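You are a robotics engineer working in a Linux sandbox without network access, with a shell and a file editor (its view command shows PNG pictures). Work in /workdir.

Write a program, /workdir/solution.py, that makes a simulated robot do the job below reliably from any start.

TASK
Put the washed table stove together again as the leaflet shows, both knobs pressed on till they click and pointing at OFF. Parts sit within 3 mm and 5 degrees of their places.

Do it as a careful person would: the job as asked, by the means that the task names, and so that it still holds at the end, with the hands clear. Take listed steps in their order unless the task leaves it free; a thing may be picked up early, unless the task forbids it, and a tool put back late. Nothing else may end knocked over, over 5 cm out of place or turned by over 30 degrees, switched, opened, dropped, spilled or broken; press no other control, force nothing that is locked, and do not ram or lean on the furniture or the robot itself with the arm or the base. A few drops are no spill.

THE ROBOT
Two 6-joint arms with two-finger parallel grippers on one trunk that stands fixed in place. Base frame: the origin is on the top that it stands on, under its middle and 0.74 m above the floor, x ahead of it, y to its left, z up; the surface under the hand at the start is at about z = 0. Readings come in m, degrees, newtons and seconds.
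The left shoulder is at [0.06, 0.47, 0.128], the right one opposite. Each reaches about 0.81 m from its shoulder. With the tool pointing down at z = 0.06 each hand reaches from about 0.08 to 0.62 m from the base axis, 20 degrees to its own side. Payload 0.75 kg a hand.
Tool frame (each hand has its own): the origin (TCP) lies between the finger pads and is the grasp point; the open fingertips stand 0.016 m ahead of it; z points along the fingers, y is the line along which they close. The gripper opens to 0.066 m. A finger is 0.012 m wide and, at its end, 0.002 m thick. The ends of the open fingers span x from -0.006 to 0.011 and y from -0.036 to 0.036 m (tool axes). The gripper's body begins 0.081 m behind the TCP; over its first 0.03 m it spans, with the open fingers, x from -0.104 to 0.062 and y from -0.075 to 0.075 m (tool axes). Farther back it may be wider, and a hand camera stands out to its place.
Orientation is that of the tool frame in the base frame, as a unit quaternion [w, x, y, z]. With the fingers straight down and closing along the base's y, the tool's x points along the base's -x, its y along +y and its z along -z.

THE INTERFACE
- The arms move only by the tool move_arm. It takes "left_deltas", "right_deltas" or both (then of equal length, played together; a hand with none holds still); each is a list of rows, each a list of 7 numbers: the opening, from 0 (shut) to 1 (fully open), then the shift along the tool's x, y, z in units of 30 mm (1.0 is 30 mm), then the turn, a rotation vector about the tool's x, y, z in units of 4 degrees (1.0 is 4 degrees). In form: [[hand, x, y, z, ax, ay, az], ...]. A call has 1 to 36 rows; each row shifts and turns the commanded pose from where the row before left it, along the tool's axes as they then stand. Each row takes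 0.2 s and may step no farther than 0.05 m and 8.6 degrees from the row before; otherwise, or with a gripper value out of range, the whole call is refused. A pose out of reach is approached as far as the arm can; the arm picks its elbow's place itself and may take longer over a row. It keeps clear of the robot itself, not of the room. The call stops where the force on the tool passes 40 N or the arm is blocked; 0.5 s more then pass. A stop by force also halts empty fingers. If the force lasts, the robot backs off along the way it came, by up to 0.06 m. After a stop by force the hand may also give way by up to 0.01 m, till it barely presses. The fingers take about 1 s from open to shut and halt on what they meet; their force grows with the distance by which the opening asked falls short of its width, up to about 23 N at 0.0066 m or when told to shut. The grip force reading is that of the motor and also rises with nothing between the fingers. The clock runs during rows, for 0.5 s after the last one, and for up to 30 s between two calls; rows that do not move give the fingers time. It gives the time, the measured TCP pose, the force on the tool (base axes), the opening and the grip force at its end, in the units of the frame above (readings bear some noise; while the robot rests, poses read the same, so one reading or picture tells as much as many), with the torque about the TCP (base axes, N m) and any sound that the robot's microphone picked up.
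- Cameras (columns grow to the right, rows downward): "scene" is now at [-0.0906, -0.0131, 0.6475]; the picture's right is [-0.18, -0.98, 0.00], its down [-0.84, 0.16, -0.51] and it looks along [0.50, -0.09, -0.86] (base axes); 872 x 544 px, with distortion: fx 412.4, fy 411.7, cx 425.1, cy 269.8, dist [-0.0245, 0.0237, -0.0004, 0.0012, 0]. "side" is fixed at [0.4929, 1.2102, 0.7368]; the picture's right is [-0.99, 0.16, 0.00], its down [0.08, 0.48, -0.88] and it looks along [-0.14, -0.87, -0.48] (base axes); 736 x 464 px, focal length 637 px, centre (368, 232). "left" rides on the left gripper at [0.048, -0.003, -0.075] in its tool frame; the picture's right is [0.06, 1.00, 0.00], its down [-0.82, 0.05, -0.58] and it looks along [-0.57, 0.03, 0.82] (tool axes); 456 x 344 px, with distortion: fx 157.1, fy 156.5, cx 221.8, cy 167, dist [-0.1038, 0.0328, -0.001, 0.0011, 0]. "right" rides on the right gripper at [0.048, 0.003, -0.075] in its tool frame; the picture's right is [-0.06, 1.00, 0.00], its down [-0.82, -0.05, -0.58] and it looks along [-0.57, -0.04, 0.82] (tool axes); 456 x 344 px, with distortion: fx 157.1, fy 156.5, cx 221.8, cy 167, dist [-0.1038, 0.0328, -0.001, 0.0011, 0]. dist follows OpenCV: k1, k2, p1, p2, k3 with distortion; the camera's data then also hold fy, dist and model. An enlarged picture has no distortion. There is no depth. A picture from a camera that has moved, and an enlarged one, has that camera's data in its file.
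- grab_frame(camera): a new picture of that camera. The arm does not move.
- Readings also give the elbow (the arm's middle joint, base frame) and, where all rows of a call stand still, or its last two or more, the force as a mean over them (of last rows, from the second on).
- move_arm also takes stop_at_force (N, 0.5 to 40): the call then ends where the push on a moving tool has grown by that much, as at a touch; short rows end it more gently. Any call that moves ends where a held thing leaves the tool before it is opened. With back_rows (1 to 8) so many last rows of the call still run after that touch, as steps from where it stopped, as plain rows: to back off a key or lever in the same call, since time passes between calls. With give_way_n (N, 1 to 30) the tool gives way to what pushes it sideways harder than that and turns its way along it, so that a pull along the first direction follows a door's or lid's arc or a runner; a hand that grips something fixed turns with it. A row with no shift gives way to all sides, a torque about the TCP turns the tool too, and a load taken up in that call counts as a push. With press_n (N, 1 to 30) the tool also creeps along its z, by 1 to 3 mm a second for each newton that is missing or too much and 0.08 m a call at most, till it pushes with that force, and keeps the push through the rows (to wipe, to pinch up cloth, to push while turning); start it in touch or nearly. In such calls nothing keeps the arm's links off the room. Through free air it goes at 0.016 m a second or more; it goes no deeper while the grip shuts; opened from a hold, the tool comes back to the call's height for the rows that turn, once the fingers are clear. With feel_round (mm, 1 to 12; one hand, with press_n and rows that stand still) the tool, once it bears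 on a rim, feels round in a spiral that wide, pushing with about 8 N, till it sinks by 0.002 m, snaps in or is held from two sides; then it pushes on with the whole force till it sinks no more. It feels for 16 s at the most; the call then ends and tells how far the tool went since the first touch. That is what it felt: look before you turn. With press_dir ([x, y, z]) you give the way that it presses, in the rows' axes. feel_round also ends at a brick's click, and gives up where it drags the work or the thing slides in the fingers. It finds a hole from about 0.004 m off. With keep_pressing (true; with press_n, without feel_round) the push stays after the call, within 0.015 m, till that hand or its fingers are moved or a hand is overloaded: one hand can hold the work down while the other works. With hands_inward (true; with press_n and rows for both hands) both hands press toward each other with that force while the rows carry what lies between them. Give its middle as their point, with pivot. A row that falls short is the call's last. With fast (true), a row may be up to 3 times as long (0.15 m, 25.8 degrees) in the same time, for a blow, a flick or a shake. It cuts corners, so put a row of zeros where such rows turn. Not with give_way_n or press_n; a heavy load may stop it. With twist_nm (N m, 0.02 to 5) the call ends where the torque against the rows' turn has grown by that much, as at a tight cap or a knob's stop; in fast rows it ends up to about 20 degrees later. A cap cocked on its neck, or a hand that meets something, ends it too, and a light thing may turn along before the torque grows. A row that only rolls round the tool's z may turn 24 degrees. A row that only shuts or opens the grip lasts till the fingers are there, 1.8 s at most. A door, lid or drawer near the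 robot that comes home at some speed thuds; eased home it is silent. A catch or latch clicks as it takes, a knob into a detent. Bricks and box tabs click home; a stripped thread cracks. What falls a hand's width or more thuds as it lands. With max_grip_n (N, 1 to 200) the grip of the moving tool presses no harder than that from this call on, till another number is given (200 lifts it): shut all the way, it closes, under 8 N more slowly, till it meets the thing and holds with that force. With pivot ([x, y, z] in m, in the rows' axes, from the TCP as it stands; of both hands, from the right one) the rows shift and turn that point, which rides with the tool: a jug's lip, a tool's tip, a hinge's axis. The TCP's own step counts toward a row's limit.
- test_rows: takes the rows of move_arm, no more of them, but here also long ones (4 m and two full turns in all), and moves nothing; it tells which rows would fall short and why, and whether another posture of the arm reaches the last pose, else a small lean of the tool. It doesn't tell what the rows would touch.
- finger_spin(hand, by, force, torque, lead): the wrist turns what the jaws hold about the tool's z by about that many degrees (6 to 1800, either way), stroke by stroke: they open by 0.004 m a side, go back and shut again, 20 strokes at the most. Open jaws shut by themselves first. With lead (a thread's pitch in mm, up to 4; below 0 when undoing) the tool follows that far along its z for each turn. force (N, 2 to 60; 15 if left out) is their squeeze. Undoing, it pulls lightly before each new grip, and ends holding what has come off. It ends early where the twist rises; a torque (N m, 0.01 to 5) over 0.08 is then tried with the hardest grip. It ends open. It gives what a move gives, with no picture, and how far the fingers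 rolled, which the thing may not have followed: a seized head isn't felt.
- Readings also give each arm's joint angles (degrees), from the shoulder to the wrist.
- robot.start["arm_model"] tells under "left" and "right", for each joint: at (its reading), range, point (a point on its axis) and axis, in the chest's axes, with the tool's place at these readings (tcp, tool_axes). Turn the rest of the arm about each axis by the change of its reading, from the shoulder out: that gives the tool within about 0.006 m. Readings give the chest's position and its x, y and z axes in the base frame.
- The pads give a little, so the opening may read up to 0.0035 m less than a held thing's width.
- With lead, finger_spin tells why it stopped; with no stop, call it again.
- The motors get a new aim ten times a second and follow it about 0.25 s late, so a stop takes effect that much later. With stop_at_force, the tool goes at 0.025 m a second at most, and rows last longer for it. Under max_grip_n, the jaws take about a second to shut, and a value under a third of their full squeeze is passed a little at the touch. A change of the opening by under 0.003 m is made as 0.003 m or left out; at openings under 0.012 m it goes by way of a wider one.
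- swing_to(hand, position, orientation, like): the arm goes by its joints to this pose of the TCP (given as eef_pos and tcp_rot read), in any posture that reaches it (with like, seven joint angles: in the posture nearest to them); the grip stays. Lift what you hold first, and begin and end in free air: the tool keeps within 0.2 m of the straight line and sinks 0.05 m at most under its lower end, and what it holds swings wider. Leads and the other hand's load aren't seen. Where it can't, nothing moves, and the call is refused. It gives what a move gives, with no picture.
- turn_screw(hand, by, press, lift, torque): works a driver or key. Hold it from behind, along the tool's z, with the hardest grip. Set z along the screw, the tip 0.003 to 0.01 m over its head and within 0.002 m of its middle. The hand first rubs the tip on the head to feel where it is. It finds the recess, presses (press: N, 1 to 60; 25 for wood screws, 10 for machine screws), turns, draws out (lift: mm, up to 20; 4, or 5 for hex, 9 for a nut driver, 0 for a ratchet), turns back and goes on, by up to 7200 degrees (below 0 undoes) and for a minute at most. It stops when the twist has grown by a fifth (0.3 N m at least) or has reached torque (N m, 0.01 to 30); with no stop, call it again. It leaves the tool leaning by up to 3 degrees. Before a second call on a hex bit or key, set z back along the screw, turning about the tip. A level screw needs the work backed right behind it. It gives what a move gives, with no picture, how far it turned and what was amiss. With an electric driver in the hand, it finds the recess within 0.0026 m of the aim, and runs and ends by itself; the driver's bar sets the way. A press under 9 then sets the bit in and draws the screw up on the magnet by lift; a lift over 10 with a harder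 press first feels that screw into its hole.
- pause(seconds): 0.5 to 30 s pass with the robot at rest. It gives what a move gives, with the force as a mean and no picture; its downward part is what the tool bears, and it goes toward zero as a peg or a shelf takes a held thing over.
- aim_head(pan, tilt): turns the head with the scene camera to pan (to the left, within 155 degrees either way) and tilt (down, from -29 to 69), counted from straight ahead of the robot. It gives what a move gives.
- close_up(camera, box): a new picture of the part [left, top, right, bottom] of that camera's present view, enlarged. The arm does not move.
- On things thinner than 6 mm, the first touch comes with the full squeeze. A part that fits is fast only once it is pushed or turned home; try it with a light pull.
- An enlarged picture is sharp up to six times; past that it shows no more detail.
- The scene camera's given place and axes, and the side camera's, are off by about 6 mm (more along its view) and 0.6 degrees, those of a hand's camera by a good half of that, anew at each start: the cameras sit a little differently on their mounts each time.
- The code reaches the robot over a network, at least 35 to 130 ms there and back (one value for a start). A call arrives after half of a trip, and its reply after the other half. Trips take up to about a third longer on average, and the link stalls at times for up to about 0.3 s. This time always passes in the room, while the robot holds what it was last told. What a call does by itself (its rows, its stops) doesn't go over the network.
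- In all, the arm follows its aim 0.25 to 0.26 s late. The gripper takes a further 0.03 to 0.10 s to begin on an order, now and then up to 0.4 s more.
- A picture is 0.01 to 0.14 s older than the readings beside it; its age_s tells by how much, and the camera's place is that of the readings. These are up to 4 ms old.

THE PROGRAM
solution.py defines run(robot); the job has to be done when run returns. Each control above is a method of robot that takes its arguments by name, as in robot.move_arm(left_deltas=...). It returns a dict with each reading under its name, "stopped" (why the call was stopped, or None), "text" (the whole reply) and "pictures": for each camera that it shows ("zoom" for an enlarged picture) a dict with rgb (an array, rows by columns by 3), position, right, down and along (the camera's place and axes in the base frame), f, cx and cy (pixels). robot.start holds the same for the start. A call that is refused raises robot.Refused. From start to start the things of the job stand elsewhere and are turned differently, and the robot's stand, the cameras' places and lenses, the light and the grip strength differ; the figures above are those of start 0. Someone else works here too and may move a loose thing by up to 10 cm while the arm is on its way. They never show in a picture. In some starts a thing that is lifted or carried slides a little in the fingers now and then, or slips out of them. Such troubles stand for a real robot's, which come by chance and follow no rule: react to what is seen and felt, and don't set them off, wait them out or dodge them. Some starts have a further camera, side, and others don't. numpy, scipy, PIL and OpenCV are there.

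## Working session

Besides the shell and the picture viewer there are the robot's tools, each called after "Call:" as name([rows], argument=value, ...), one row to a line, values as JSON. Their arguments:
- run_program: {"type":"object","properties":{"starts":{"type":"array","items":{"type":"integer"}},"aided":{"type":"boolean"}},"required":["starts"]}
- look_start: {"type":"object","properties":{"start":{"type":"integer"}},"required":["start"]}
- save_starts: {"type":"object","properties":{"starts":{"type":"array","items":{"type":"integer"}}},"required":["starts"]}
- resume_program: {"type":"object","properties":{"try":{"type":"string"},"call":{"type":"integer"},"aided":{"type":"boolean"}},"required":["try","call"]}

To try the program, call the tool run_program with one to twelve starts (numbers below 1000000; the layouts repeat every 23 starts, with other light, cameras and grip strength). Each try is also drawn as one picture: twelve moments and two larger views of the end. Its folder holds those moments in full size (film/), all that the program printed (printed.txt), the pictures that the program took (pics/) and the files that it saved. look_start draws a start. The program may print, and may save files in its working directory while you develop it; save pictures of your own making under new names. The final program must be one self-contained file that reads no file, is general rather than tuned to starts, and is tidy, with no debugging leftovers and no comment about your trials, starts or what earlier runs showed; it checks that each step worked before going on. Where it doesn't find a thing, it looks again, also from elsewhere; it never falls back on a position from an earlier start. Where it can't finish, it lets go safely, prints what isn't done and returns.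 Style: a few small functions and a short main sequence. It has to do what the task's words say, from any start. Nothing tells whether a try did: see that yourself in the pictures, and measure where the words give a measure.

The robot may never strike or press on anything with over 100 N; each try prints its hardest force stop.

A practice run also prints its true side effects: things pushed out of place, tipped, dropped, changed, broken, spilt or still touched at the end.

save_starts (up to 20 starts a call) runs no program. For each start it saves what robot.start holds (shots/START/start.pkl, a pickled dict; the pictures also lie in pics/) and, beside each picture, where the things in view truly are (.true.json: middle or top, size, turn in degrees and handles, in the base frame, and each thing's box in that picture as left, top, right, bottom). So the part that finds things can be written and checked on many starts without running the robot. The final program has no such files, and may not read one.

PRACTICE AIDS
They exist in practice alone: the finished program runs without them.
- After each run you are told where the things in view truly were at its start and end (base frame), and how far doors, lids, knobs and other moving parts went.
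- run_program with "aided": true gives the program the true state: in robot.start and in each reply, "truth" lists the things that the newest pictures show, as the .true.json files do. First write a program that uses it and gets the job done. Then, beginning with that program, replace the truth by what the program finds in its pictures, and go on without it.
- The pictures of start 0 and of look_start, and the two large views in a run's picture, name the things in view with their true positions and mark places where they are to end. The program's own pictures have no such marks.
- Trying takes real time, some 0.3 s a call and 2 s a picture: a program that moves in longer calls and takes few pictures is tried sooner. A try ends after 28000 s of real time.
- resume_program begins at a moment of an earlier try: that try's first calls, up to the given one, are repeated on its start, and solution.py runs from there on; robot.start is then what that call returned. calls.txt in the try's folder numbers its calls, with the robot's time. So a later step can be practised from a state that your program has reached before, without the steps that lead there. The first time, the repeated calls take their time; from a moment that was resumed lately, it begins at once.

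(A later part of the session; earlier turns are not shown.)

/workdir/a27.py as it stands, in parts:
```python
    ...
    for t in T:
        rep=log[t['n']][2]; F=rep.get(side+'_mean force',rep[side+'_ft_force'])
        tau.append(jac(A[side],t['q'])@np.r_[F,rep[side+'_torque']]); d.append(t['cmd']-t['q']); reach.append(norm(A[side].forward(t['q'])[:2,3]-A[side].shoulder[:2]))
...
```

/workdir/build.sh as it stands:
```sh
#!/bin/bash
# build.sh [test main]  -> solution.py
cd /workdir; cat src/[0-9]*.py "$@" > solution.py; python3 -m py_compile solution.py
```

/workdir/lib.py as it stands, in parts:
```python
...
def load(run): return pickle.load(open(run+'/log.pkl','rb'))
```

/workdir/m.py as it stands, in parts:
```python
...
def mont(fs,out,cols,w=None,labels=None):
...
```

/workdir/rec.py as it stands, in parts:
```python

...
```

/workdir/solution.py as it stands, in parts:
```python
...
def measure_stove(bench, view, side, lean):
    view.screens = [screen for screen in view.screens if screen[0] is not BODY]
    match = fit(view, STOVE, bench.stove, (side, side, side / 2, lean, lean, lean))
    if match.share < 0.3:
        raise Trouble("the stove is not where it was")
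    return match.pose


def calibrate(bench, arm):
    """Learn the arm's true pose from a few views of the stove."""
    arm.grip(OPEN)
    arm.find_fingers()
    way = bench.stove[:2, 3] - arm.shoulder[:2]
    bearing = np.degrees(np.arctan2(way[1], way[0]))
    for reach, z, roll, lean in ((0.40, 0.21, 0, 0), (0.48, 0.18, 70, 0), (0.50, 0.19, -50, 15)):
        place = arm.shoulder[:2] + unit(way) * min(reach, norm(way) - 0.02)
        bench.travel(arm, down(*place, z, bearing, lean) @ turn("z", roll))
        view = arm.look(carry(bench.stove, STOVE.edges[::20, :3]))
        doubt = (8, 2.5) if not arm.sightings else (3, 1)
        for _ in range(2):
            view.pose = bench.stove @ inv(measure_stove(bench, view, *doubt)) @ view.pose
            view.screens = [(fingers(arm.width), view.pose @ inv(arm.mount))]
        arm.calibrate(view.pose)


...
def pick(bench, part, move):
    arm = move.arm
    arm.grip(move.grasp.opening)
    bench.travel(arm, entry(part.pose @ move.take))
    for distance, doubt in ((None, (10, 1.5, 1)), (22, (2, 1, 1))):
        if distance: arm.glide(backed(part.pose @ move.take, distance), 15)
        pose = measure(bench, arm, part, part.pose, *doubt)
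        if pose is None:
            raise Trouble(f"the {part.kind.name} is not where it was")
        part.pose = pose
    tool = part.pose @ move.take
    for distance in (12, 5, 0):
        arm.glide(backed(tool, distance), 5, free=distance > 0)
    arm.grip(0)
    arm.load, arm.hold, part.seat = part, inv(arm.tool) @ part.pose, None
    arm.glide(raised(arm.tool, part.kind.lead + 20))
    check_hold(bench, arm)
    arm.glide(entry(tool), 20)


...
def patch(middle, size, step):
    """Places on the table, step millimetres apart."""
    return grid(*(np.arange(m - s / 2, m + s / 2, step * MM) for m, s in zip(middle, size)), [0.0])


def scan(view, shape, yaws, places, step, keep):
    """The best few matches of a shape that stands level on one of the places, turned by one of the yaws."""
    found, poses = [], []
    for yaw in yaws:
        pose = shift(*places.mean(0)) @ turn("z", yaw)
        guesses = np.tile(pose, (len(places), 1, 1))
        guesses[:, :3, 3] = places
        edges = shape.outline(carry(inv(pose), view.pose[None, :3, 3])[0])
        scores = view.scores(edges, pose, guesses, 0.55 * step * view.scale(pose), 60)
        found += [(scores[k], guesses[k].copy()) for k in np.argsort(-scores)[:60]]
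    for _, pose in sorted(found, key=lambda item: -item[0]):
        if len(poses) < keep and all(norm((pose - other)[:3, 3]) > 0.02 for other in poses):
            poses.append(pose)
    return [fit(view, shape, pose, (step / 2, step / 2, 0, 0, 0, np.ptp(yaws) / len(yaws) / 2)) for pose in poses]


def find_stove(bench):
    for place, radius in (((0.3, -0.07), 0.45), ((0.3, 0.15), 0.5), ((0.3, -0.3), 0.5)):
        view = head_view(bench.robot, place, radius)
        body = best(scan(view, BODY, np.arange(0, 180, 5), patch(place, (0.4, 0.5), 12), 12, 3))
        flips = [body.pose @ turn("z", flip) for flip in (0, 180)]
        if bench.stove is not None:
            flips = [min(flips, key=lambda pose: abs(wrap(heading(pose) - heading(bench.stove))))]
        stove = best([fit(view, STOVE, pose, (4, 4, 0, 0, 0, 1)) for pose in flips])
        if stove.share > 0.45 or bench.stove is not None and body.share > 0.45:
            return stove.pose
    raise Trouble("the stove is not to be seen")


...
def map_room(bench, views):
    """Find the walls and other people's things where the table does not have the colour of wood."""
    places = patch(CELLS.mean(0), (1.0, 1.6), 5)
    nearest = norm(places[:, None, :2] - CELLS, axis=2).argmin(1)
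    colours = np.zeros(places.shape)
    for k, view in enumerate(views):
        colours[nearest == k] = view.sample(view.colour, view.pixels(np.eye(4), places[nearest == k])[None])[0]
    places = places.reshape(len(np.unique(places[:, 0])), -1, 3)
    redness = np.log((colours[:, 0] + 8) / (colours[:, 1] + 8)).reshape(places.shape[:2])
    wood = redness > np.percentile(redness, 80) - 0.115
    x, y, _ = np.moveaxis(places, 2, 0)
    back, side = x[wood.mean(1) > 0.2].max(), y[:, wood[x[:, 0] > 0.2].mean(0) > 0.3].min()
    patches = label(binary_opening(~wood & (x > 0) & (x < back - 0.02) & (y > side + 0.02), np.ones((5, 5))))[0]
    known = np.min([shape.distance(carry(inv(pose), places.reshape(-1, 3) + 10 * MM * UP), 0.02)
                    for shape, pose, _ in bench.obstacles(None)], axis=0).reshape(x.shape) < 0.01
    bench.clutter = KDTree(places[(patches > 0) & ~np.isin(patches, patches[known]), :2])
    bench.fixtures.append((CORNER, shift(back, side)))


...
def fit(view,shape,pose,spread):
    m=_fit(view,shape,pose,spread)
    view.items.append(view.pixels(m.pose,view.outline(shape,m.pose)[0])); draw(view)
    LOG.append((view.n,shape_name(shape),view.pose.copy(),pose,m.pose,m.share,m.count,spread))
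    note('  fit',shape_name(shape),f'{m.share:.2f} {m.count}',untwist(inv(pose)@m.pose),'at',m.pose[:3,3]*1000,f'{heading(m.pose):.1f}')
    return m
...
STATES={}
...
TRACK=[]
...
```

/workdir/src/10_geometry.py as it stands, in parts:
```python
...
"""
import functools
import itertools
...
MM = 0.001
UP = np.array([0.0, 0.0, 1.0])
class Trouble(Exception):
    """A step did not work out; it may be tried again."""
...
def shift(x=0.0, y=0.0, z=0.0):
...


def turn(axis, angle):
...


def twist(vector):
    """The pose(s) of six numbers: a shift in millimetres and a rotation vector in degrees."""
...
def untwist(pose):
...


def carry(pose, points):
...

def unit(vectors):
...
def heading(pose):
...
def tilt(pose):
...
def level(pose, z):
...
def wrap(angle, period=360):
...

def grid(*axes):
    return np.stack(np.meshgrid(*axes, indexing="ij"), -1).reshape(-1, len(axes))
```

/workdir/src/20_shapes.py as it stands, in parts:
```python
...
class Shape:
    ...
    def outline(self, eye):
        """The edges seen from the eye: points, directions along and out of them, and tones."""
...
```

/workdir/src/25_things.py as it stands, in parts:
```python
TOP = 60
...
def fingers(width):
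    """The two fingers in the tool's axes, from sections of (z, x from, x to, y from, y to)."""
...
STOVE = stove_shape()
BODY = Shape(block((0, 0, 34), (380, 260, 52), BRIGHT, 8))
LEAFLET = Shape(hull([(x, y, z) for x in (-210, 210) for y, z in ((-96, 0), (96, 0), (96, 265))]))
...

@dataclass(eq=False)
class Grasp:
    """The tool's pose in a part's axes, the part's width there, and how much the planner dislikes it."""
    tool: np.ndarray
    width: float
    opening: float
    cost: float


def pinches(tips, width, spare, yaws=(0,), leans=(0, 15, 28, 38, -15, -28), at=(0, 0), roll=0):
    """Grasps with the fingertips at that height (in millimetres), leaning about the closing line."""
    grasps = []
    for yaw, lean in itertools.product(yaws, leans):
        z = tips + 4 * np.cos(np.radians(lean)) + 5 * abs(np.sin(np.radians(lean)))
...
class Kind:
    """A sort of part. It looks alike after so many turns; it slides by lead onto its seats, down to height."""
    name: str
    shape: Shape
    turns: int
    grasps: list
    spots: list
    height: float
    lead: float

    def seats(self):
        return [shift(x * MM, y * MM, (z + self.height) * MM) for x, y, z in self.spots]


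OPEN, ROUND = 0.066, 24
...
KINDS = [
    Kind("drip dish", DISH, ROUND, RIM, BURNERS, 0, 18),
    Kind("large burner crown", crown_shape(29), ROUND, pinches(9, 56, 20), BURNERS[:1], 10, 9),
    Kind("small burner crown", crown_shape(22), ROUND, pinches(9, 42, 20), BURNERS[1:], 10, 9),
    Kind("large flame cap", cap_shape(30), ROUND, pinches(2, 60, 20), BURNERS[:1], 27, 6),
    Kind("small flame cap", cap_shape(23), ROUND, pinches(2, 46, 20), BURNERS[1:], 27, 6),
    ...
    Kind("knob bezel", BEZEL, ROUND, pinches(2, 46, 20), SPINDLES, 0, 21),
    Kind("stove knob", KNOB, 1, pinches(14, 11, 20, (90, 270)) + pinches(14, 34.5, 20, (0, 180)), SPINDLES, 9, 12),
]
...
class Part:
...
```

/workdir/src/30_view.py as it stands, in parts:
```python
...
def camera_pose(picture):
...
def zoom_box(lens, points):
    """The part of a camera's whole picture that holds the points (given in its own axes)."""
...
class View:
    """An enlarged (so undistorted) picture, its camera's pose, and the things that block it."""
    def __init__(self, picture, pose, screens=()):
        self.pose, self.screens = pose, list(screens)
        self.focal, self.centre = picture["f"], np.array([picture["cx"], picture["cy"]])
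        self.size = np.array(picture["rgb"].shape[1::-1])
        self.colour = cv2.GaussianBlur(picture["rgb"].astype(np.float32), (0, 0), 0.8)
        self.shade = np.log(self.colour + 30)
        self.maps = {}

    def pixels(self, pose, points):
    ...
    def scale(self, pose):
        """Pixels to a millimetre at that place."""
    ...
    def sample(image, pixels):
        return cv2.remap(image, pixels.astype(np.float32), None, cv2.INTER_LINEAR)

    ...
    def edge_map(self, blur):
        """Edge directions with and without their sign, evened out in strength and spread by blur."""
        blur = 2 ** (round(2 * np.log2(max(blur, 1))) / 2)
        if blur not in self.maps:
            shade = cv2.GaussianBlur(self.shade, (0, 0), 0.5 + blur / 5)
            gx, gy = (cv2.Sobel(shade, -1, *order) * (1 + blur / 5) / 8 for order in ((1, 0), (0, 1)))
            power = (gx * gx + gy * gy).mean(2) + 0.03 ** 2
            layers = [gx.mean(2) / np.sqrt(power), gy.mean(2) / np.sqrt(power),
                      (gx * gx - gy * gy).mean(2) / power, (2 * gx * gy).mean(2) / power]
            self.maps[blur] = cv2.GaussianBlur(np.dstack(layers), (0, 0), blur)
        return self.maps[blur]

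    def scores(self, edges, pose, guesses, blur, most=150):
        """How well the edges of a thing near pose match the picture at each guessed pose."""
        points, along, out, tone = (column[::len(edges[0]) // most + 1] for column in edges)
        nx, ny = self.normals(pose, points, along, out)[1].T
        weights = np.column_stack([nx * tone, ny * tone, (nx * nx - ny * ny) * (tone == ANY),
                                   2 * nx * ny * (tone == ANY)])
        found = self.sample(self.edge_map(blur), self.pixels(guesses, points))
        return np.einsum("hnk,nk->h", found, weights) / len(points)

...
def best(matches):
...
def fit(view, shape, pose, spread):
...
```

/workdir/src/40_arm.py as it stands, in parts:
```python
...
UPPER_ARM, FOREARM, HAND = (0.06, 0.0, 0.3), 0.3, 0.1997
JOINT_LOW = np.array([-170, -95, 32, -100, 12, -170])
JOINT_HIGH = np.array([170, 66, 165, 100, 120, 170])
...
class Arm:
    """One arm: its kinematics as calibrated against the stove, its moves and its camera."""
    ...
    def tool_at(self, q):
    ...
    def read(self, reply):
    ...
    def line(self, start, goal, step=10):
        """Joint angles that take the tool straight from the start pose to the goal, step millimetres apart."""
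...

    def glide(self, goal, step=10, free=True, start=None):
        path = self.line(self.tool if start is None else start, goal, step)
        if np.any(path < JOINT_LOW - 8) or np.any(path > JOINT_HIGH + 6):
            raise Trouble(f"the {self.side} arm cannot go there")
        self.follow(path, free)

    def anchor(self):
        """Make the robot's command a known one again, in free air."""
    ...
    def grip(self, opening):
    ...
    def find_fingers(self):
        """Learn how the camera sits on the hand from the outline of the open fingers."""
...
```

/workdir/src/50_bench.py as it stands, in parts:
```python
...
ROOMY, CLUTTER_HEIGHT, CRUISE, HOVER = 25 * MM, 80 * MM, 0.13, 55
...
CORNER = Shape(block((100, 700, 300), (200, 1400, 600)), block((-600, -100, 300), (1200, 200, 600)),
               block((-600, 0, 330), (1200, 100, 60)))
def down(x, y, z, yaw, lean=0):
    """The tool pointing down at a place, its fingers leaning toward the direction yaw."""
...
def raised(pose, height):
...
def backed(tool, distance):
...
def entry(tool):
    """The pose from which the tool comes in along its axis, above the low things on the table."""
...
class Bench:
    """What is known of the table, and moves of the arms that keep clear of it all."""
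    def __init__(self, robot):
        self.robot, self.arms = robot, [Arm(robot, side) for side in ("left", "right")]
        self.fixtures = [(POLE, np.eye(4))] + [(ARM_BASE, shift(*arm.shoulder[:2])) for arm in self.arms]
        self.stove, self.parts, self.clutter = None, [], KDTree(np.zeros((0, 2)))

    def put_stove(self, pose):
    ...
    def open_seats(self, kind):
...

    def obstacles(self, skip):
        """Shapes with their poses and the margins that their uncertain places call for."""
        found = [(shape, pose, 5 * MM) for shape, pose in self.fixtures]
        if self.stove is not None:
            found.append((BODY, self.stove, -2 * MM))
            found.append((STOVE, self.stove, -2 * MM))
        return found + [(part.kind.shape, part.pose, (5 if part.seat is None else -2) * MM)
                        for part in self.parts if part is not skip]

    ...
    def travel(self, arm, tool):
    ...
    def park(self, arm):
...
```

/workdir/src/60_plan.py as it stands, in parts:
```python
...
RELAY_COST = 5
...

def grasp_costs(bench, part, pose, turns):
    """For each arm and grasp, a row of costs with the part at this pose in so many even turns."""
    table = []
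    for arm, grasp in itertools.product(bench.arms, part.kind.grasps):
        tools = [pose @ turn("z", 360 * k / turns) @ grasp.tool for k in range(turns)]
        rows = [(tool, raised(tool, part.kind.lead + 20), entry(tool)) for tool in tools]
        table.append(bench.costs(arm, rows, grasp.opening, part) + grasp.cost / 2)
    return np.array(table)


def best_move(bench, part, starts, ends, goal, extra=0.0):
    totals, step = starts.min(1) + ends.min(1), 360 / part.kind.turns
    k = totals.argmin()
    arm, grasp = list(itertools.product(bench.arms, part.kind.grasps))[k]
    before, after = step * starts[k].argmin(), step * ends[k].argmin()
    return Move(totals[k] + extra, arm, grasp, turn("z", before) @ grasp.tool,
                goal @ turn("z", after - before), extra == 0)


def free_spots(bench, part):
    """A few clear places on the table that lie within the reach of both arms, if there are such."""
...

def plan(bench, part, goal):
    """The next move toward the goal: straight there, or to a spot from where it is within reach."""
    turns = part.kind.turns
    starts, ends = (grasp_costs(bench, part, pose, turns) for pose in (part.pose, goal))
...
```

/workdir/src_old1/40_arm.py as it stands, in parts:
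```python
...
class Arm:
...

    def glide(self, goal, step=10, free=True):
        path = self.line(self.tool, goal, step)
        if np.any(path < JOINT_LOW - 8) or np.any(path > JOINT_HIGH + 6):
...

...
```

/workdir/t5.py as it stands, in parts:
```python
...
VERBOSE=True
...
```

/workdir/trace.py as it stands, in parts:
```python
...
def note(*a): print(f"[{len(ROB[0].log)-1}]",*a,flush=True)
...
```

```bash
cd /workdir; python3 - <<'E'
s=open('src/40_arm.py').read()
s=s.replace('''    def glide(self, goal, step=10, free=True, start=None):
        path = self.line(self.tool if start is None else start, goal, step)''','''    def glide(self, goal, step=10, free=True):
        path = self.line(self.tool, goal, step)''')
s+='''
class Head:
    """The head's camera; its pose is corrected by what the stove has taught about its mount."""

    def __init__(self, robot):
        self.robot, self.lens, self.mount = robot, robot.start["pictures"]["scene"], np.eye(4)

    def look(self, points, screens=(), aside=(0, 0)):
        """An enlarged picture of the points, with the head turned past them by aside (pan, tilt)."""
        x, y, z = points.mean(0) - NECK
        pan, dip = np.degrees([np.arctan2(y, x), np.arctan2(-z, np.hypot(x, y))]) + aside
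        dip = min(dip, 68.5)
        self.robot.aim_head(pan=float(pan), tilt=float(dip))
        camera = shift(*NECK) @ turn("z", pan) @ turn("y", 90 + dip) @ turn("z", -90) @ shift(*EYE)
        box = zoom_box(self.lens, carry(inv(camera), points))
        picture = self.robot.close_up(camera="scene", box=box)["pictures"]["zoom"]
        return View(picture, camera_pose(picture) @ self.mount, screens)


'''
s=s.replace('\n\n\n\nclass Head','\n\n\nclass Head')
s=s.replace('JOINT_LOW =','NECK, EYE = np.array([-0.16, 0.0, 0.717]), (0.0, -0.025, 0.096)\nJOINT_LOW =',1)
open('src/40_arm.py','w').write(s)

s=open('src/50_bench.py').read()
s=s.replace('''        self.robot, self.arms = robot, [Arm(robot, side) for side in ("left", "right")]''','''        self.head, self.arms = Head(robot), [Arm(robot, side) for side in ("left", "right")]''')
s=s.replace('''        self.stove, self.parts, self.clutter = None, [], KDTree(np.zeros((0, 2)))''','''        self.stove, self.parts, self.doubts = None, [], []
        self.room, self.clutter = [], KDTree(np.zeros((0, 2)))''')
s=s.replace('for shape, pose in self.fixtures]','for shape, pose in self.fixtures + self.room]')
s=s.replace('''    def obstacles(self, skip):''','''    def loose(self, kind):
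        return [part for part in self.parts if part.kind is kind and part.seat is None]

    def missing(self, kind):
        return len(self.open_seats(kind)) - len(self.loose(kind))

    def screens(self, skip=None):
        """The things that may block a view."""
        return [(BODY, self.stove)] + [(part.kind.shape, part.pose) for part in self.parts if part is not skip]

    def obstacles(self, skip):''')
open('src/50_bench.py','w').write(s)

s=open('src/20_shapes.py').read()
open('src/20_shapes.py','w').write(s)
s=open('src/10_geometry.py').read()
s=s.replace('''def grid(*axes):''','''def gap(a, b):
    """How far apart two poses are on the table's plan, in millimetres."""
    return norm((a - b)[:2, 3]) / MM


def surround(pose, radius, height):
    """Points round an upright cylinder that stands at the pose."""
    angles = np.linspace(0, 2 * np.pi, 12, endpoint=False)
    return carry(pose, np.array([(radius * np.cos(a), radius * np.sin(a), z) for a in angles for z in (0, height)]))


def grid(*axes):''')
open('src/10_geometry.py','w').write(s)
E
cat > src/80_survey.py <<'E'
# ---------------------------------------------------------------- the survey

CELL = np.array([0.26, 0.28])
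CELLS = grid(0.34 + CELL[0] * np.arange(-1, 2), -0.07 + CELL[1] * np.arange(-2, 3))
SEARCH_ORDER = sorted(KINDS, key=lambda kind: (-len(kind.shape.edges)))


def patch(middle, size, step):
    """Places on the table, step millimetres apart."""
    return grid(*(np.arange(m - s / 2, m + s / 2, step * MM) for m, s in zip(middle, size)), [0.0])


def scan(view, shape, yaws, places, step, keep):
    """The best few matches of a shape that stands level on one of the places, turned by one of the yaws."""
    found, poses = [], []
    for yaw in yaws:
        pose = shift(*places.mean(0)) @ turn("z", yaw)
        guesses = np.tile(pose, (len(places), 1, 1))
        guesses[:, :3, 3] = places
        edges = shape.outline(carry(inv(pose), view.pose[None, :3, 3])[0])
        scores = view.scores(edges, pose, guesses, 0.55 * step * view.scale(pose), 60)
        found += [(scores[k], guesses[k].copy()) for k in np.argsort(-scores)[:60]]
    for _, pose in sorted(found, key=lambda item: -item[0]):
        if len(poses) < keep and all(gap(pose, other) > 20 for other in poses):
            poses.append(pose)
    return [fit(view, shape, pose, (step / 2, step / 2, 0, 0, 0, np.ptp(yaws) / len(yaws) / 2)) for pose in poses]


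def find_stove(head):
    for place in ((0.3, -0.07), (0.3, 0.15), (0.3, -0.3)):
        view = head.look(patch(place, (0.7, 0.9), 50))
        body = best(scan(view, BODY, np.arange(0, 180, 5), patch(place, (0.4, 0.5), 12), 12, 3))
        stove = best([fit(view, STOVE, body.pose @ turn("z", flip), (4, 4, 4, 0.4, 0.4, 1)) for flip in (0, 180)])
        if stove.share > 0.3 and stove.share + body.share > 0.8:
            return stove.pose
    raise Trouble("the stove is not to be seen")


def calibrate_head(bench):
    """Learn how the head's camera sits from views in which the stove must stand level in the same place."""
    stove, sightings = find_stove(bench.head), []
    for aside in ((0, 0), (-28, 8), (28, 8), (-24, -16), (24, -16)):
        view = bench.head.look(surround(stove, 0.21, 0.08), aside=aside)
        match = fit(view, STOVE, stove, (8, 8, 6, 0.6, 0.6, 0.6))
        if match.share > 0.5:
            sightings.append((view.pose, inv(view.pose) @ match.pose))

    def misses(x):
        bench.head.mount, bench.stove = twist(x[:6]), level(stove, 0) @ twist([*x[6:8], 0, 0, 0, x[8]])
        errors = [untwist(inv(bench.stove) @ camera @ bench.head.mount @ seen) / [0.6, 0.6, 1, 0.15, 0.15, 0.08]
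                  for camera, seen in sightings]
        return np.r_[np.ravel(errors), x / [4, 4, 7, 0.4, 0.4, 0.4, 50, 50, 5]]

    misses(least_squares(misses, np.zeros(9), loss="soft_l1").x)


def find_leaflet(head):
    view = head.look(surround(shift(0.66, -0.07), 0.4, 0.25))
    return best(scan(view, LEAFLET, np.arange(-102, -77, 3), patch((0.62, -0.07), (0.3, 0.6), 10), 10, 3)).pose


def map_room(bench, views):
    """Find the walls and other people's things where the table does not have the colour of wood."""
    bench.room = [(LEAFLET, find_leaflet(bench.head))]
    places = patch(CELLS.mean(0), (1.0, 1.6), 5)
    nearest = norm(places[:, None, :2] - CELLS, axis=2).argmin(1)
    colours = np.zeros(places.shape)
    for k, view in enumerate(views):
        colours[nearest == k] = view.sample(view.colour, view.pixels(np.eye(4), places[nearest == k])[None])[0]
    places = places.reshape(len(np.unique(places[:, 0])), -1, 3)
    redness = np.log((colours[:, 0] + 8) / (colours[:, 1] + 8)).reshape(places.shape[:2])
    wood = redness > np.percentile(redness, 80) - 0.115
    x, y, _ = np.moveaxis(places, 2, 0)
    back, side = x[wood.mean(1) > 0.2].max(), y[:, wood[x[:, 0] > 0.2].mean(0) > 0.3].min()
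    patches = label(binary_opening(~wood & (x > 0) & (x < back - 0.02) & (y > side + 0.02), np.ones((5, 5))))[0]
    known = np.min([shape.distance(carry(inv(pose), places.reshape(-1, 3) + 10 * MM * UP), 0.02)
                    for shape, pose, _ in bench.obstacles(None)], axis=0).reshape(x.shape) < 0.01
    bench.clutter = KDTree(places[(patches > 0) & ~np.isin(patches, patches[known]), :2])
    bench.room.append((CORNER, shift(back, side)))


def vacant(bench, shape, places):
    """Which places are not taken by a part that is known already."""
    return np.all([norm(places[:, :2] - part.pose[:2, 3], axis=1) > 0.8 * (shape.high[0] + part.kind.shape.high[0])
                   for part in bench.parts if part.seat is None] + [np.ones(len(places))], axis=0)


def candidates(bench, kind, view, cell):
    """The likeliest poses of a part in a cell, on the table or on the stove."""
    yaws = [0] if kind.turns == ROUND else np.arange(0, 360 / kind.turns, np.degrees(6 * MM / kind.shape.reach))
    places = patch(cell, CELL, 4)
    places[BODY.distance(carry(inv(bench.stove), places + 0.03 * UP), 0.01) < 0, 2] = TOP * MM
    places = places[vacant(bench, kind.shape, places)]
    seated = [part.pose for part in bench.parts if part.kind is kind and part.seat is not None]
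    matches = scan(view, kind.shape, yaws, places, 4, 3) if len(places) else []
    return [match for match in matches if match.share > 0.3 and all(gap(match.pose, pose) > 20 for pose in seated)]


def find_parts(bench, kind, camera, sights):
    """Add the missing parts of a kind that these views of cells show and that a closer look bears out."""
    matches, checked = [match for view, cell in sights for match in candidates(bench, kind, view, cell)], []
    for match in sorted(matches, key=lambda match: -match.share):
        if len(checked) < bench.missing(kind) + 2 and all(gap(match.pose, other.pose) > 20 for other in checked):
            view = camera.look(surround(match.pose, kind.shape.reach + 0.02, kind.shape.high[2]), bench.screens())
            checked.append(recognise(view, kind, match.pose, (3, 3, 1, 0.3, 0.3, 8)))
            checked[-1].share -= 0.15 * any(other is kind and gap(match.pose, pose) < 20 for other, pose in bench.doubts)
    for match in sorted(checked, key=lambda match: -match.share):
        if bench.missing(kind) and match.share > 0.5 and vacant(bench, kind.shape, match.pose[None, :3, 3])[0]:
            bench.parts.append(Part(kind, match.pose))


def survey(bench):
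    """Find the stove, the loose parts and all that is in the way with the head's camera."""
    stove = find_stove(bench.head)
    if np.abs(untwist(inv(bench.stove) @ level(stove, 0))).max() > 3:
        bench.put_stove(stove)
    bench.parts = [part for part in bench.parts if part.seat is not None]
    views = [bench.head.look(patch(cell, CELL + 0.24, 40), bench.screens()) for cell in CELLS]
    for kind in SEARCH_ORDER:
        if bench.missing(kind):
            find_parts(bench, kind, bench.head, zip(views, CELLS))
    map_room(bench, views)


def search(bench, kind):
    """Look for missing parts from other sides, cell by cell, with the hands' cameras."""
    for arm in bench.arms:
        for cell in CELLS[(CELLS[:, 1] > 0) == (arm.side == "left")]:
            tools = [down(*cell, 0.24, yaw) @ shift(x=0.2) for yaw in range(0, 360, 20)]
            costs = bench.costs(arm, [[tool] for tool in tools], OPEN)
            if bench.missing(kind) and costs.min() < np.inf:
                bench.travel(arm, tools[costs.argmin()])
                find_parts(bench, kind, arm, [(arm.look(patch(cell, CELL + 0.2, 40), bench.screens()), cell)])
        bench.park(arm)


E
cat > src/70_skills.py <<'E'
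# ---------------------------------------------------------------- measuring with a hand's camera

def recognise(view, kind, pose, spread):
    """Match a part near the pose; a knob may point either way, and a round part's turn does not matter."""
    spread = np.multiply(spread, [1, 1, 1, 1, 1, kind.turns != ROUND])
    spread[5] = min(spread[5], np.degrees(spread[0] * MM / kind.shape.reach))
    return best([fit(view, kind.shape, pose @ turn("z", flip), spread) for flip in (0, 180)[:1 + (kind.turns == 1)]])


def measure(bench, arm, part, pose, near, far):
    """The pose of a part that is expected at the given one, or None; near and far are two degrees of doubt."""
    shape = part.kind.shape
    view = arm.look(surround(pose, shape.reach + (far[0] * 1.5 + 3) * MM, shape.high[2]), bench.screens(part))
    close, wide = (recognise(view, part.kind, pose, spread) for spread in (near, far))
    match = wide if wide.share > close.share + 0.08 else close
    return match.pose if match.share > 0.4 else None


def measure_stove(bench, view, side, lean):
    """The stove's pose in this view; the known one if too little of it is in sight."""
    view.screens = [screen for screen in view.screens if screen[0] is not BODY]
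    if len(view.outline(STOVE, bench.stove)[0]) < 40:
        return bench.stove
    match = fit(view, STOVE, bench.stove, (side, side, side / 2, lean, lean, lean))
    if match.share < 0.3:
        raise Trouble("the stove is not where it was")
    return match.pose


def calibrate(bench, arm):
    """Learn the arm's true pose from a few views of the stove."""
    arm.find_fingers()
    way = bench.stove[:2, 3] - arm.shoulder[:2]
    bearing = np.degrees(np.arctan2(way[1], way[0]))
    for reach, z, roll, lean in ((0.40, 0.21, 0, 0), (0.48, 0.18, 70, 0), (0.50, 0.19, -50, 15)):
        place = arm.shoulder[:2] + unit(way) * min(reach, norm(way) - 0.02)
        bench.travel(arm, down(*place, z, bearing, lean) @ turn("z", roll))
        view = arm.look(carry(bench.stove, STOVE.edges[::20, :3]))
        doubt = (8, 2.5) if not arm.sightings else (3, 1)
        for _ in range(2):
            view.pose = bench.stove @ inv(measure_stove(bench, view, *doubt)) @ view.pose
            view.screens = [(fingers(arm.width), view.pose @ inv(arm.mount))]
        arm.calibrate(view.pose)
    bench.park(arm)


# ---------------------------------------------------------------- picking and placing

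def approach(bench, move):
    """Bring the open fingers up to the part; tells whether it lies as the move was planned."""
    arm, part, planned = move.arm, move.part, move.part.pose
    arm.grip(move.grasp.opening)
    bench.travel(arm, entry(planned @ move.take))
    for near, far, distance in (((3, 3, 1, 0.5, 0.5, 4), (10, 10, 1.5, 1, 1, 12), 22),
                                ((1, 1, 0.7, 0.3, 0.3, 2), (3, 3, 2, 2, 2, 4), 9)):
        pose = measure(bench, arm, part, part.pose, near, far)
        if pose is None:
            bench.doubts.append((part.kind, planned))
            raise Trouble(f"the {part.kind.name} is not where it was")
        part.pose = pose
        if gap(pose, planned) > 8 or abs(heading(inv(planned) @ pose)) > 8:
            return False
        arm.glide(backed(pose @ move.take, distance), 12)
    return True


def pick(bench, move):
    arm, part = move.arm, move.part
    tool = part.pose @ move.take
    arm.glide(backed(tool, 3), 5)
    arm.glide(tool, 5, free=False)
    arm.grip(0)
    if abs(arm.width - move.grasp.width) > 4 * MM:
        raise Trouble(f"the fingers missed the {part.kind.name}")
    arm.load, arm.hold = part, inv(arm.tool) @ part.pose
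    arm.glide(raised(arm.tool, part.kind.lead + 20))
    check_hold(bench, arm, 1.5)
    arm.glide(entry(tool), 20)


def check_hold(bench, arm, doubt=0.5):
    """Measure how the load sits in the fingers."""
    part = arm.load
    pose = measure(bench, arm, part, arm.tool @ arm.hold, np.multiply([1, 1, 1, 0.5, 0.5, 1], doubt), (3, 3, 3, 4, 4, 4))
    if pose is None:
        raise Trouble(f"the {part.kind.name} is not in the fingers as it was")
    part.pose, arm.hold = pose, inv(arm.tool) @ pose


def line_up(bench, arm, goal):
    """Hold the load just over the goal on the stove, as seen from close by; gives the tool's pose that seats it."""
    part = arm.load
    arm.glide(raised(goal @ inv(arm.hold), part.kind.lead + 18), 12)
    screens = bench.screens(part) + [(part.kind.shape, arm.tool @ arm.hold)]
    goal = measure_stove(bench, arm.look(surround(goal, 0.11, 0), screens), 1.5, 0.3) @ inv(bench.stove) @ goal
    arm.glide(raised(goal @ inv(arm.hold), part.kind.lead + 8))
    check_hold(bench, arm)
    arm.glide(raised(goal @ inv(arm.hold), part.kind.lead + 2))
    return goal @ inv(arm.hold)


def lower(arm, tool, start, end):
    """Go down from one height over the tool's pose to another; tells whether nothing stood in the way."""
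    for height in np.linspace(start, end, int((start - end) / 4) + 2)[1:]:
        arm.glide(raised(tool, height), 2, free=False)
        if (arm.tool - tool)[2, 3] / MM > height + 5:
            return False
    return True


def press(arm, tool):
    """Push harder and harder until the knob snaps on; tells whether it did."""
    for depth in range(3, 45, 3):
        if "snap" in arm.reply["text"] or arm.reply[arm.side + "_ft_force"][2] > 30:
            break
        arm.glide(raised(tool, -depth), 50, free=False)
    return "snap" in arm.reply["text"]


def let_go(arm, opening):
    arm.grip(opening)
    arm.load = None
    arm.glide(backed(arm.tool, HOVER), 8)


def put_down(bench, arm, goal, opening):
    """Set the load down on the table."""
    part = arm.load
    bench.travel(arm, entry(goal @ inv(arm.hold)))
    arm.glide(raised(goal @ inv(arm.hold), 12))
    lower(arm, goal @ inv(arm.hold), 12, -1)
    part.pose = goal
    let_go(arm, opening)


def seat(bench, move):
    """Put the load on its seat and see whether it sits there."""
    arm, part = move.arm, move.part
    bench.travel(arm, entry(move.goal @ inv(arm.hold)))
    for _ in range(3):
        check_hold(bench, arm)
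        tool = line_up(bench, arm, move.goal)
        if lower(arm, tool, part.kind.lead + 2, 0.5 if part.kind.snaps else -2.5):
            if not part.kind.snaps or press(arm, tool):
                break
        arm.glide(raised(tool, part.kind.lead + 18), 5)
    else:
        raise Trouble(f"the {part.kind.name} does not go onto its seat")
    arm.glide(tool, 50, free=False)
    let_go(arm, move.grasp.opening)
    part.pose = measure(bench, arm, part, move.goal, (0.7, 0.7, 0.5, 0.5, 0.5, 2), (4, 4, 3, 4, 4, 6))
    if part.pose is None:
        part.pose = move.goal
        raise Trouble(f"the {part.kind.name} has left its seat")
    note("rest", untwist(inv(move.goal) @ part.pose))
    if np.all(np.abs(untwist(inv(move.goal) @ part.pose)) < (2, 2, 2.5, 4, 4, 4)):
        part.pose, part.seat = move.goal, move.seat


E
cat > src/90_main.py <<'E'
# ---------------------------------------------------------------- the job

def withdraw(bench):
    """Bring both hands back up and out of the way; what a hand still holds is set down on the table."""
    for arm in bench.arms:
        if arm.load is not None and arm.width < 1 * MM:
            arm.load = None
        if arm.load is None:
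            arm.grip(max(arm.opening, arm.width + 12 * MM))
        if arm.tool[2, 3] < CRUISE + 0.04:
            arm.glide(entry(arm.tool))
        arm.anchor()
        if arm.load is not None:
            put_down(bench, arm, resting_place(bench, arm), arm.width + 14 * MM)
        arm.grip(OPEN)
        bench.park(arm)


def carry_out(bench, move):
    if approach(bench, move):
        pick(bench, move)
        if move.seat is None:
            put_down(bench, move.arm, move.goal, move.grasp.opening)
        else:
            seat(bench, move)
    move.arm.glide(entry(move.arm.tool), 20)
    bench.park(move.arm)


def assemble(bench, kind):
    """Put all parts of a kind on their seats; after a mishap, look at the whole table anew."""
    for _ in range(12):
        try:
            if bench.missing(kind):
                search(bench, kind)
            carry_out(bench, next_move(bench, kind))
        except Trouble as trouble:
            print(f"Looking again: {trouble}.")
            withdraw(bench)
            survey(bench)
        if not bench.open_seats(kind):
            return
    raise Trouble(f"the {kind.name} could not be put on")


def run(robot):
    bench = Bench(robot)
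    try:
        withdraw(bench)
        calibrate_head(bench)
        survey(bench)
        for arm in bench.arms:
            calibrate(bench, arm)
        for kind in KINDS:
            assemble(bench, kind)
        print("The stove is put together.")
    except (Trouble, robot.Refused) as trouble:
        print(f"Stopped: {trouble}. Not put on:", ", ".join(kind.name for kind in KINDS if bench.open_seats(kind)))
        with contextlib.suppress(Trouble, robot.Refused):
            withdraw(bench)
E
python3 - <<'E'
s=open('/workdir/src/10_geometry.py').read()
s=s.replace('import functools','import contextlib\nimport functools'); open('/workdir/src/10_geometry.py','w').write(s)
s=open('/workdir/src/25_things.py').read()
s=s.replace('''    lead: float

''','''    lead: float
    snaps: bool = False

''').replace('SPINDLES, 9, 12),','SPINDLES, 9, 13, True),')
open('/workdir/src/25_things.py','w').write(s)
s=open('/workdir/src/60_plan.py').read()
a=s.index('@dataclass'); b=s.index('def grasp_costs')
s=s[:a]+'''@dataclass
class Move:
    """One arm takes a part with its tool at take (in the part's axes) and puts it at goal: a seat or the table."""
    cost: float
    part: Part
    arm: Arm
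    grasp: Grasp
    take: np.ndarray
    goal: np.ndarray
    seat: int = None


'''+s[b:]
s=s.replace('''def best_move(bench, part, starts, ends, goal, extra=0.0):''','''def best_move(bench, part, starts, ends, goal):''')
s=s.replace('''    return Move(totals[k] + extra, arm, grasp, turn("z", before) @ grasp.tool,
                goal @ turn("z", after - before), extra == 0)''','''    return Move(totals[k], part, arm, grasp, turn("z", before) @ grasp.tool, goal @ turn("z", after - before))''')
a=s.index('def plan(')
s=s[:a]+'''def plan(bench, part, seat):
    """The next move toward a seat: straight there, or to a spot from where it is within reach."""
    turns, goal = part.kind.turns, bench.stove @ part.kind.seats()[seat]
    starts, ends = (grasp_costs(bench, part, pose, turns) for pose in (part.pose, goal))
    moves = [best_move(bench, part, starts, ends, goal)]
    moves[0].seat = seat
    for spot in free_spots(bench, part) if moves[0].cost > 1.5 * RELAY_COST else []:
        for k, costs in enumerate(grasp_costs(bench, part, spot, ROUND).reshape(len(starts), turns, -1).T):
            moves.append(best_move(bench, part, starts, costs.T, spot @ turn("z", 360 * k / ROUND)))
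            moves[-1].cost += (costs.min(0) + ends.min(1)).min() + RELAY_COST
    return min(moves, key=lambda move: move.cost)


def next_move(bench, kind):
    """Pair the loose parts of a kind with its open seats; begin with a part on the stove, else with the easiest."""
    parts, seats = bench.loose(kind), bench.open_seats(kind)
    pairings = [[plan(bench, *pair) for pair in zip(parts, order)] for order in itertools.permutations(seats, len(parts))]
    moves = min(pairings, key=lambda moves: sum(min(move.cost, 100) for move in moves))
    moves = [move for move in moves if move.cost < np.inf]
    if not moves:
        raise Trouble(f"no {kind.name} is in sight and within reach")
    return min(moves, key=lambda move: (move.part.pose[2, 3] < 0.03, move.cost))


def resting_place(bench, arm):
    """Where on the table the arm can best set down what it holds."""
    goals = [spot @ turn("z", yaw) for spot in free_spots(bench, arm.load) for yaw in range(0, 360, 15)]
    tools = [raised(goal @ inv(arm.hold), 3) for goal in goals]
    costs = bench.costs(arm, [(tool, entry(tool)) for tool in tools], min(arm.width + 14 * MM, OPEN), arm.load)
    return goals[costs.argmin()]


'''
open('/workdir/src/60_plan.py','w').write(s)
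E
python3 - <<'E'
exec(open('/workdir/lib.py').read())
print([(k.name,len(k.shape.edges)) for k in SEARCH_ORDER])
E
```

```text
[('pan stand', 1680), ('drip dish', 661), ('stove knob', 300), ('large burner crown', 198), ('small burner crown', 164), ('large flame cap', 158), ('knob bezel', 158), ('small flame cap', 135)]
```

```bash
cd /workdir; df -h . | tail -1; du -sh runs; ls runs/013_start3/pics | head -8; du -sh runs/013_start3/pics runs/013_start3/log.pkl; python3 - <<'E'
exec(open('lib.py').read())
log,e=load('runs/013_start3')
ns=[n for n,(a,k,r) in enumerate(log) if r.get('pictures')]
print(ns[:8])
import glob
fs=sorted(glob.glob('runs/013_start3/pics/*zoom*.png')); im=cv2.imread(fs[0])[...,::-1]; print(fs[0],np.abs(im.astype(int)-log[10][2]['pictures']['zoom']['rgb']).max(),len(fs),len(ns))
print(log[10][2]['truth'][:2])
E
```

```text
/dev/vda        252G  3.3G   78G   5% /
1.1G	runs
000_left.json
000_left.png
000_right.json
000_right.png
000_scene.json
000_scene.png
000_side.json
000_side.png
9.4M	runs/013_start3/pics
22M	runs/013_start3/log.pkl
[0, 6, 8, 10, 12, 14, 16, 19]
runs/013_start3/pics/011_zoom.png 0 32 35
[{'name': 'table stove', 'centre': [0.315, 0.011, 0.04], 'size': [0.38, 0.278, 0.08], 'yaw': -87.0, 'tilt': 0, 'foot_top_z': [0.0, 0.08]}, {'name': 'drip dish', 'centre': [0.249, 0.32, 0.007], 'size': [0.112, 0.112, 0.014], 'yaw': -100.0, 'tilt': 0, 'foot_top_z': [0.0, 0.014]}]
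```

```bash
cd /workdir; python3 - <<'E'
s=open('src/30_view.py').read()
s=s.replace('''        self.shade = np.log(self.colour + 30)
''','')
s=s.replace('cv2.GaussianBlur(self.shade, (0, 0), 0.5 + blur / 5)','cv2.GaussianBlur(np.log(self.colour + 30), (0, 0), 0.5 + blur / 5)')
s=s.replace('''            self.maps[blur] = cv2.GaussianBlur(np.dstack(layers), (0, 0), blur)''','''            self.maps[blur] = np.uint8(cv2.GaussianBlur(np.dstack(layers), (0, 0), blur) * 127 + 128.5)''')
s=s.replace('''        return cv2.remap(image, pixels.astype(np.float32), None, cv2.INTER_LINEAR)''','''        return cv2.remap(image, pixels.astype(np.float32), None, cv2.INTER_LINEAR, borderMode=cv2.BORDER_REPLICATE)''')
s=s.replace('''        found = self.sample(self.edge_map(blur), self.pixels(guesses, points))
''','''        found = self.sample(self.edge_map(blur), self.pixels(guesses, points)) - np.float32(128)
''')
open('src/30_view.py','w').write(s)
E
cat > rec.py <<'E'

import pickle, time, traceback
class Rec:
    """dev only: records every call"""
    def __init__(s, robot):
        s._r=robot; s.start=robot.start; s.Refused=robot.Refused; s.log=[('start',{},robot.start)]; s.truth=[]
    def __getattr__(s, name):
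        def call(**k):
            try: r=getattr(s._r,name)(**k)
            except s.Refused as e:
                s.log.append((name,k,dict(refused=str(e)))); raise
            slim=dict(r); slim['pictures']={c:{a:b for a,b in p.items() if a!='rgb'} for c,p in r['pictures'].items()}
            s.log.append((name,k,slim))
            if r['pictures']: s.truth=r.get('truth') or []
            heard=[l for l in r['text'].split('\n') if l.startswith('heard')]
            if heard or r['stopped']: print(f'[{len(s.log)-1}] !!',heard,r['stopped'],flush=True)
            return r
        return call
    def save(s, **extra):
        pickle.dump((s.log,extra),open('log.pkl','wb'))
def truth_pose(t, z=None):
    P=shift(t['centre'][0],t['centre'][1],t['foot_top_z'][0] if z is None else z)@turn('z',t['yaw'])
    return P@shift(y=-.0135) if t['name']=='table stove' else P
np.set_printoptions(precision=1,suppress=True,linewidth=170,floatmode='fixed',sign=' ')
E
cat > trace.py <<'E'
# dev only: logging wrappers
import sys
LOG=[]; ROB=[None]; STATES={}; TRACK=[]; VERBOSE=False
def now(): return len(ROB[0].log)-1
def note(*a): print(f"[{now()}]",*a,flush=True)
_fit=fit; _View=View.__init__
def _init(self,picture,*a,**k):
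    _View(self,picture,*a,**k); self.n=now()
View.__init__=_init
def shape_name(shape):
    for k in KINDS:
        if k.shape is shape: return k.name
    return {id(STOVE):'stove',id(BODY):'body',id(LEAFLET):'leaflet'}.get(id(shape),'fingers')
def versus(name,pose):
    T=[t for t in ROB[0].truth if t['name']==name]
    if not T: return ''
    t=min(T,key=lambda t:norm(t['centre'][:2]-pose[:2,3])); k=[k for k in KINDS if k.name==name][0]
    c=carry(pose,np.array([[0,0,t['size'][2]/2]]))[0]
    return f"err {(c-t['centre'])*1000} tilt {tilt(pose):.1f}/{t['tilt']}"+(f" yaw {wrap(heading(pose)-t['yaw'],360/k.turns):.1f}" if k.turns<5 else '')
def fit(view,shape,pose,spread):
    m=_fit(view,shape,pose,spread); caller=sys._getframe(1).f_code.co_name; up=sys._getframe(2).f_code.co_name
    if 'scan' in (caller,up): return m
    name=shape_name(shape); LOG.append((view.n,name,view.pose.copy(),pose,m.pose,m.share,m.count,spread))
    note('  fit',name,f'{m.share:.2f} {m.count}',untwist(inv(pose)@m.pose),'at',np.round(m.pose[:3,3]*1000).astype(int),versus(name,m.pose))
    return m
ARM_KEYS=('offsets','origin','sightings','bias','way','opening','hold','command','mount')
def state(b):
    return dict(stove=b.stove,parts=[(KINDS.index(p.kind),p.pose,p.seat) for p in b.parts],head=b.head.mount,room=[p for _,p in b.room],clutter=b.clutter.data,
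      arms=[dict({k:getattr(a,k) for k in ARM_KEYS},load=None if a.load is None else b.parts.index(a.load)) for a in b.arms])
def restore(b,st):
    b.stove=st['stove']; b.parts=[Part(KINDS[k],p,s) for k,p,s in st['parts']]; b.head.mount=st['head']
    b.room=list(zip((LEAFLET,CORNER),st['room'])); b.clutter=KDTree(st['clutter'])
    for a,d in zip(b.arms,st['arms']):
        for k,v in d.items(): setattr(a,k,(None if v is None else b.parts[v]) if k=='load' else v)
_follow=Arm.follow
def follow(self,path,free=True):
    q0,b0,w0=self.joints,self.bias,self.way
    try: _follow(self,path,free)
    finally:
        TRACK.append(dict(n=now(),side=self.side,q0=q0,goal=path[-1],q=self.joints,cmd=self.command,bias=b0,way0=w0,way=self.way,free=free,load=self.load and self.load.kind.name,path=np.array(path)))
        if VERBOSE or not free: note('    move',len(path),(self.tool-self.tool_at(path[-1]))[:3,3]*1000,'F',np.array(self.reply[self.side+'_ft_force']),f'w {self.width*1000:.1f}')
Arm.follow=follow
_next_move=next_move; _survey=survey; _carry_out=carry_out
def next_move(b,kind):
    STATES[now()]=state(b); t=time.process_time(); m=_next_move(b,kind)
    note('====',kind.name,m.arm.side,f'cost {m.cost:.1f} grasp',kind.grasps.index(m.grasp),'seat',m.seat,'from',np.round(m.part.pose[:3,3]*1000),f'cpu {time.process_time()-t:.1f}'); return m
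def survey(b):
    t=time.process_time(); _survey(b); STATES[now()]=state(b)
    note('SURVEY missing',[k.name for k in KINDS if b.missing(k)],'corner',b.room[1][1][:2,3]*1000,f'cpu {time.process_time()-t:.0f}')
_run=run
def run(robot):
    robot=ROB[0]=Rec(robot); t=time.time()
    try: (globals().get('main') or _run)(robot)
    except Exception: traceback.print_exc(file=sys.stdout)
    finally: robot.save(fits=LOG,states=STATES,track=TRACK); note(f'END real {time.time()-t:.0f} cpu {time.process_time():.0f}'); print('\n'*3000)
E
cat > t7.py <<'E'
def main(robot):
    b=Bench(robot); withdraw(b); calibrate_head(b); note(untwist(b.head.mount)); survey(b)
    T={}
    for n,k,r in robot.log:
        for t in (r.get('truth') or []): T[t['name'],tuple(t['centre'])]=t
    for t in T.values():
        if t['size'][0]<.2 and not any(gap(p.pose,truth_pose(t,0))<8 for p in b.parts) and t['name'] in [k.name for k in KINDS]:
            note('MISSED',t); b.head.look(surround(truth_pose(t,0),t['size'][0]*.6+.02,t['size'][2]))
E
cat > lib.py <<'E'
import glob,sys,pickle,os
for f in sorted(glob.glob('/workdir/src/[0-9]*.py')): exec(compile(open(f).read(),f,'exec'))
exec(open('/workdir/rec.py').read())
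from m import mont
def note(*a): print(*a)
def overlay(view,items,k=1):
    im=np.uint8(view.colour) if not hasattr(view,'rgb') else view.rgb
    im=cv2.resize(im,None,fx=k,fy=k,interpolation=cv2.INTER_CUBIC)
    for (shape,pose),col in zip(items,itertools.cycle([(0,255,0),(255,0,0),(0,128,255),(255,0,255)])):
        for u in view.pixels(pose,view.outline(shape,pose)[0]):
            cv2.circle(im,(int(((u[0]+.5)*k-.5)*16),int(((u[1]+.5)*k-.5)*16)),11,col,-1,cv2.LINE_AA,4)
    return im
class Pic(dict):
    def __missing__(s,k): return cv2.imread(s['file'])[...,::-1].copy()
def load(run):
    log,e=pickle.load(open(run+'/log.pkl','rb'))
    fs=[f for f in sorted(glob.glob(run+'/pics/*.png'),key=lambda f:int(os.path.basename(f).split('_')[0])) if not os.path.basename(f).startswith('000')]
    ps=[(r['pictures'],c) for _,_,r in log[1:] for c in r.get('pictures',{})]
    if ps and 'rgb' not in ps[0][0][ps[0][1]]:
        assert len(fs)==len(ps),(len(fs),len(ps))
        for (d,c),f in zip(ps,fs): d[c]=Pic(d[c],file=f)
    return log,e
def get_view(log,n,pose,screens=()):
    p=log[n][2]['pictures']['zoom']; v=View(p,pose,screens); v.rgb=p['rgb']; return v
SHAPES={**{k.name:k.shape for k in KINDS},'stove':STOVE,'body':BODY,'leaflet':LEAFLET}
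def show_calls(run,ns,out='v/a.png',cols=3,w=608):
    log,e=load(run); ims=[]
    for n in ns:
        F=[f for f in e['fits'] if f[0]==n and f[1] in SHAPES]
        if F: v=get_view(log,n,F[0][2]); ims.append(overlay(v,[(SHAPES[f[1]],f[4]) for f in F],2 if v.size[0]<600 else 1))
        else: ims.append(log[n][2]['pictures']['zoom']['rgb'])
    mont(ims,out,cols,w,ns)
class R: pass
def bench_at(run,n=None):
    log,e=load(run); r=R(); r.start=log[0][2]; b=Bench(r); st=e['states'][max(e['states']) if n is None else n]
    b.stove=st['stove']; b.parts=[Part(KINDS[k],p,s) for k,p,s in st['parts']]; b.head.mount=st['head']
    b.room=list(zip((LEAFLET,CORNER),st['room'])); b.clutter=KDTree(st['clutter'])
    for a,d in zip(b.arms,st['arms']):
        for k,v in d.items(): setattr(a,k,(None if v is None else b.parts[v]) if k=='load' else v)
    return b,log,e
def all_truth(log,upto=None):
    T={}
    for n,k,r in log[:upto]:
        for t in (r.get('truth') or []): T[t['name'],tuple(t['centre'])]=t
    return list(T.values())
E
cat > sh.py <<'E'
exec(open('/workdir/lib.py').read())
show_calls(sys.argv[1],[int(a) for a in sys.argv[2:]],cols=3 if len(sys.argv)<12 else 4,w=608 if len(sys.argv)<12 else 456)
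E
./build.sh rec.py trace.py t7.py; (sleep 100; top -b -n 1 | head -20 > /tmp/top.txt; free -m >> /tmp/top.txt) &
```

```text
(no output)
```

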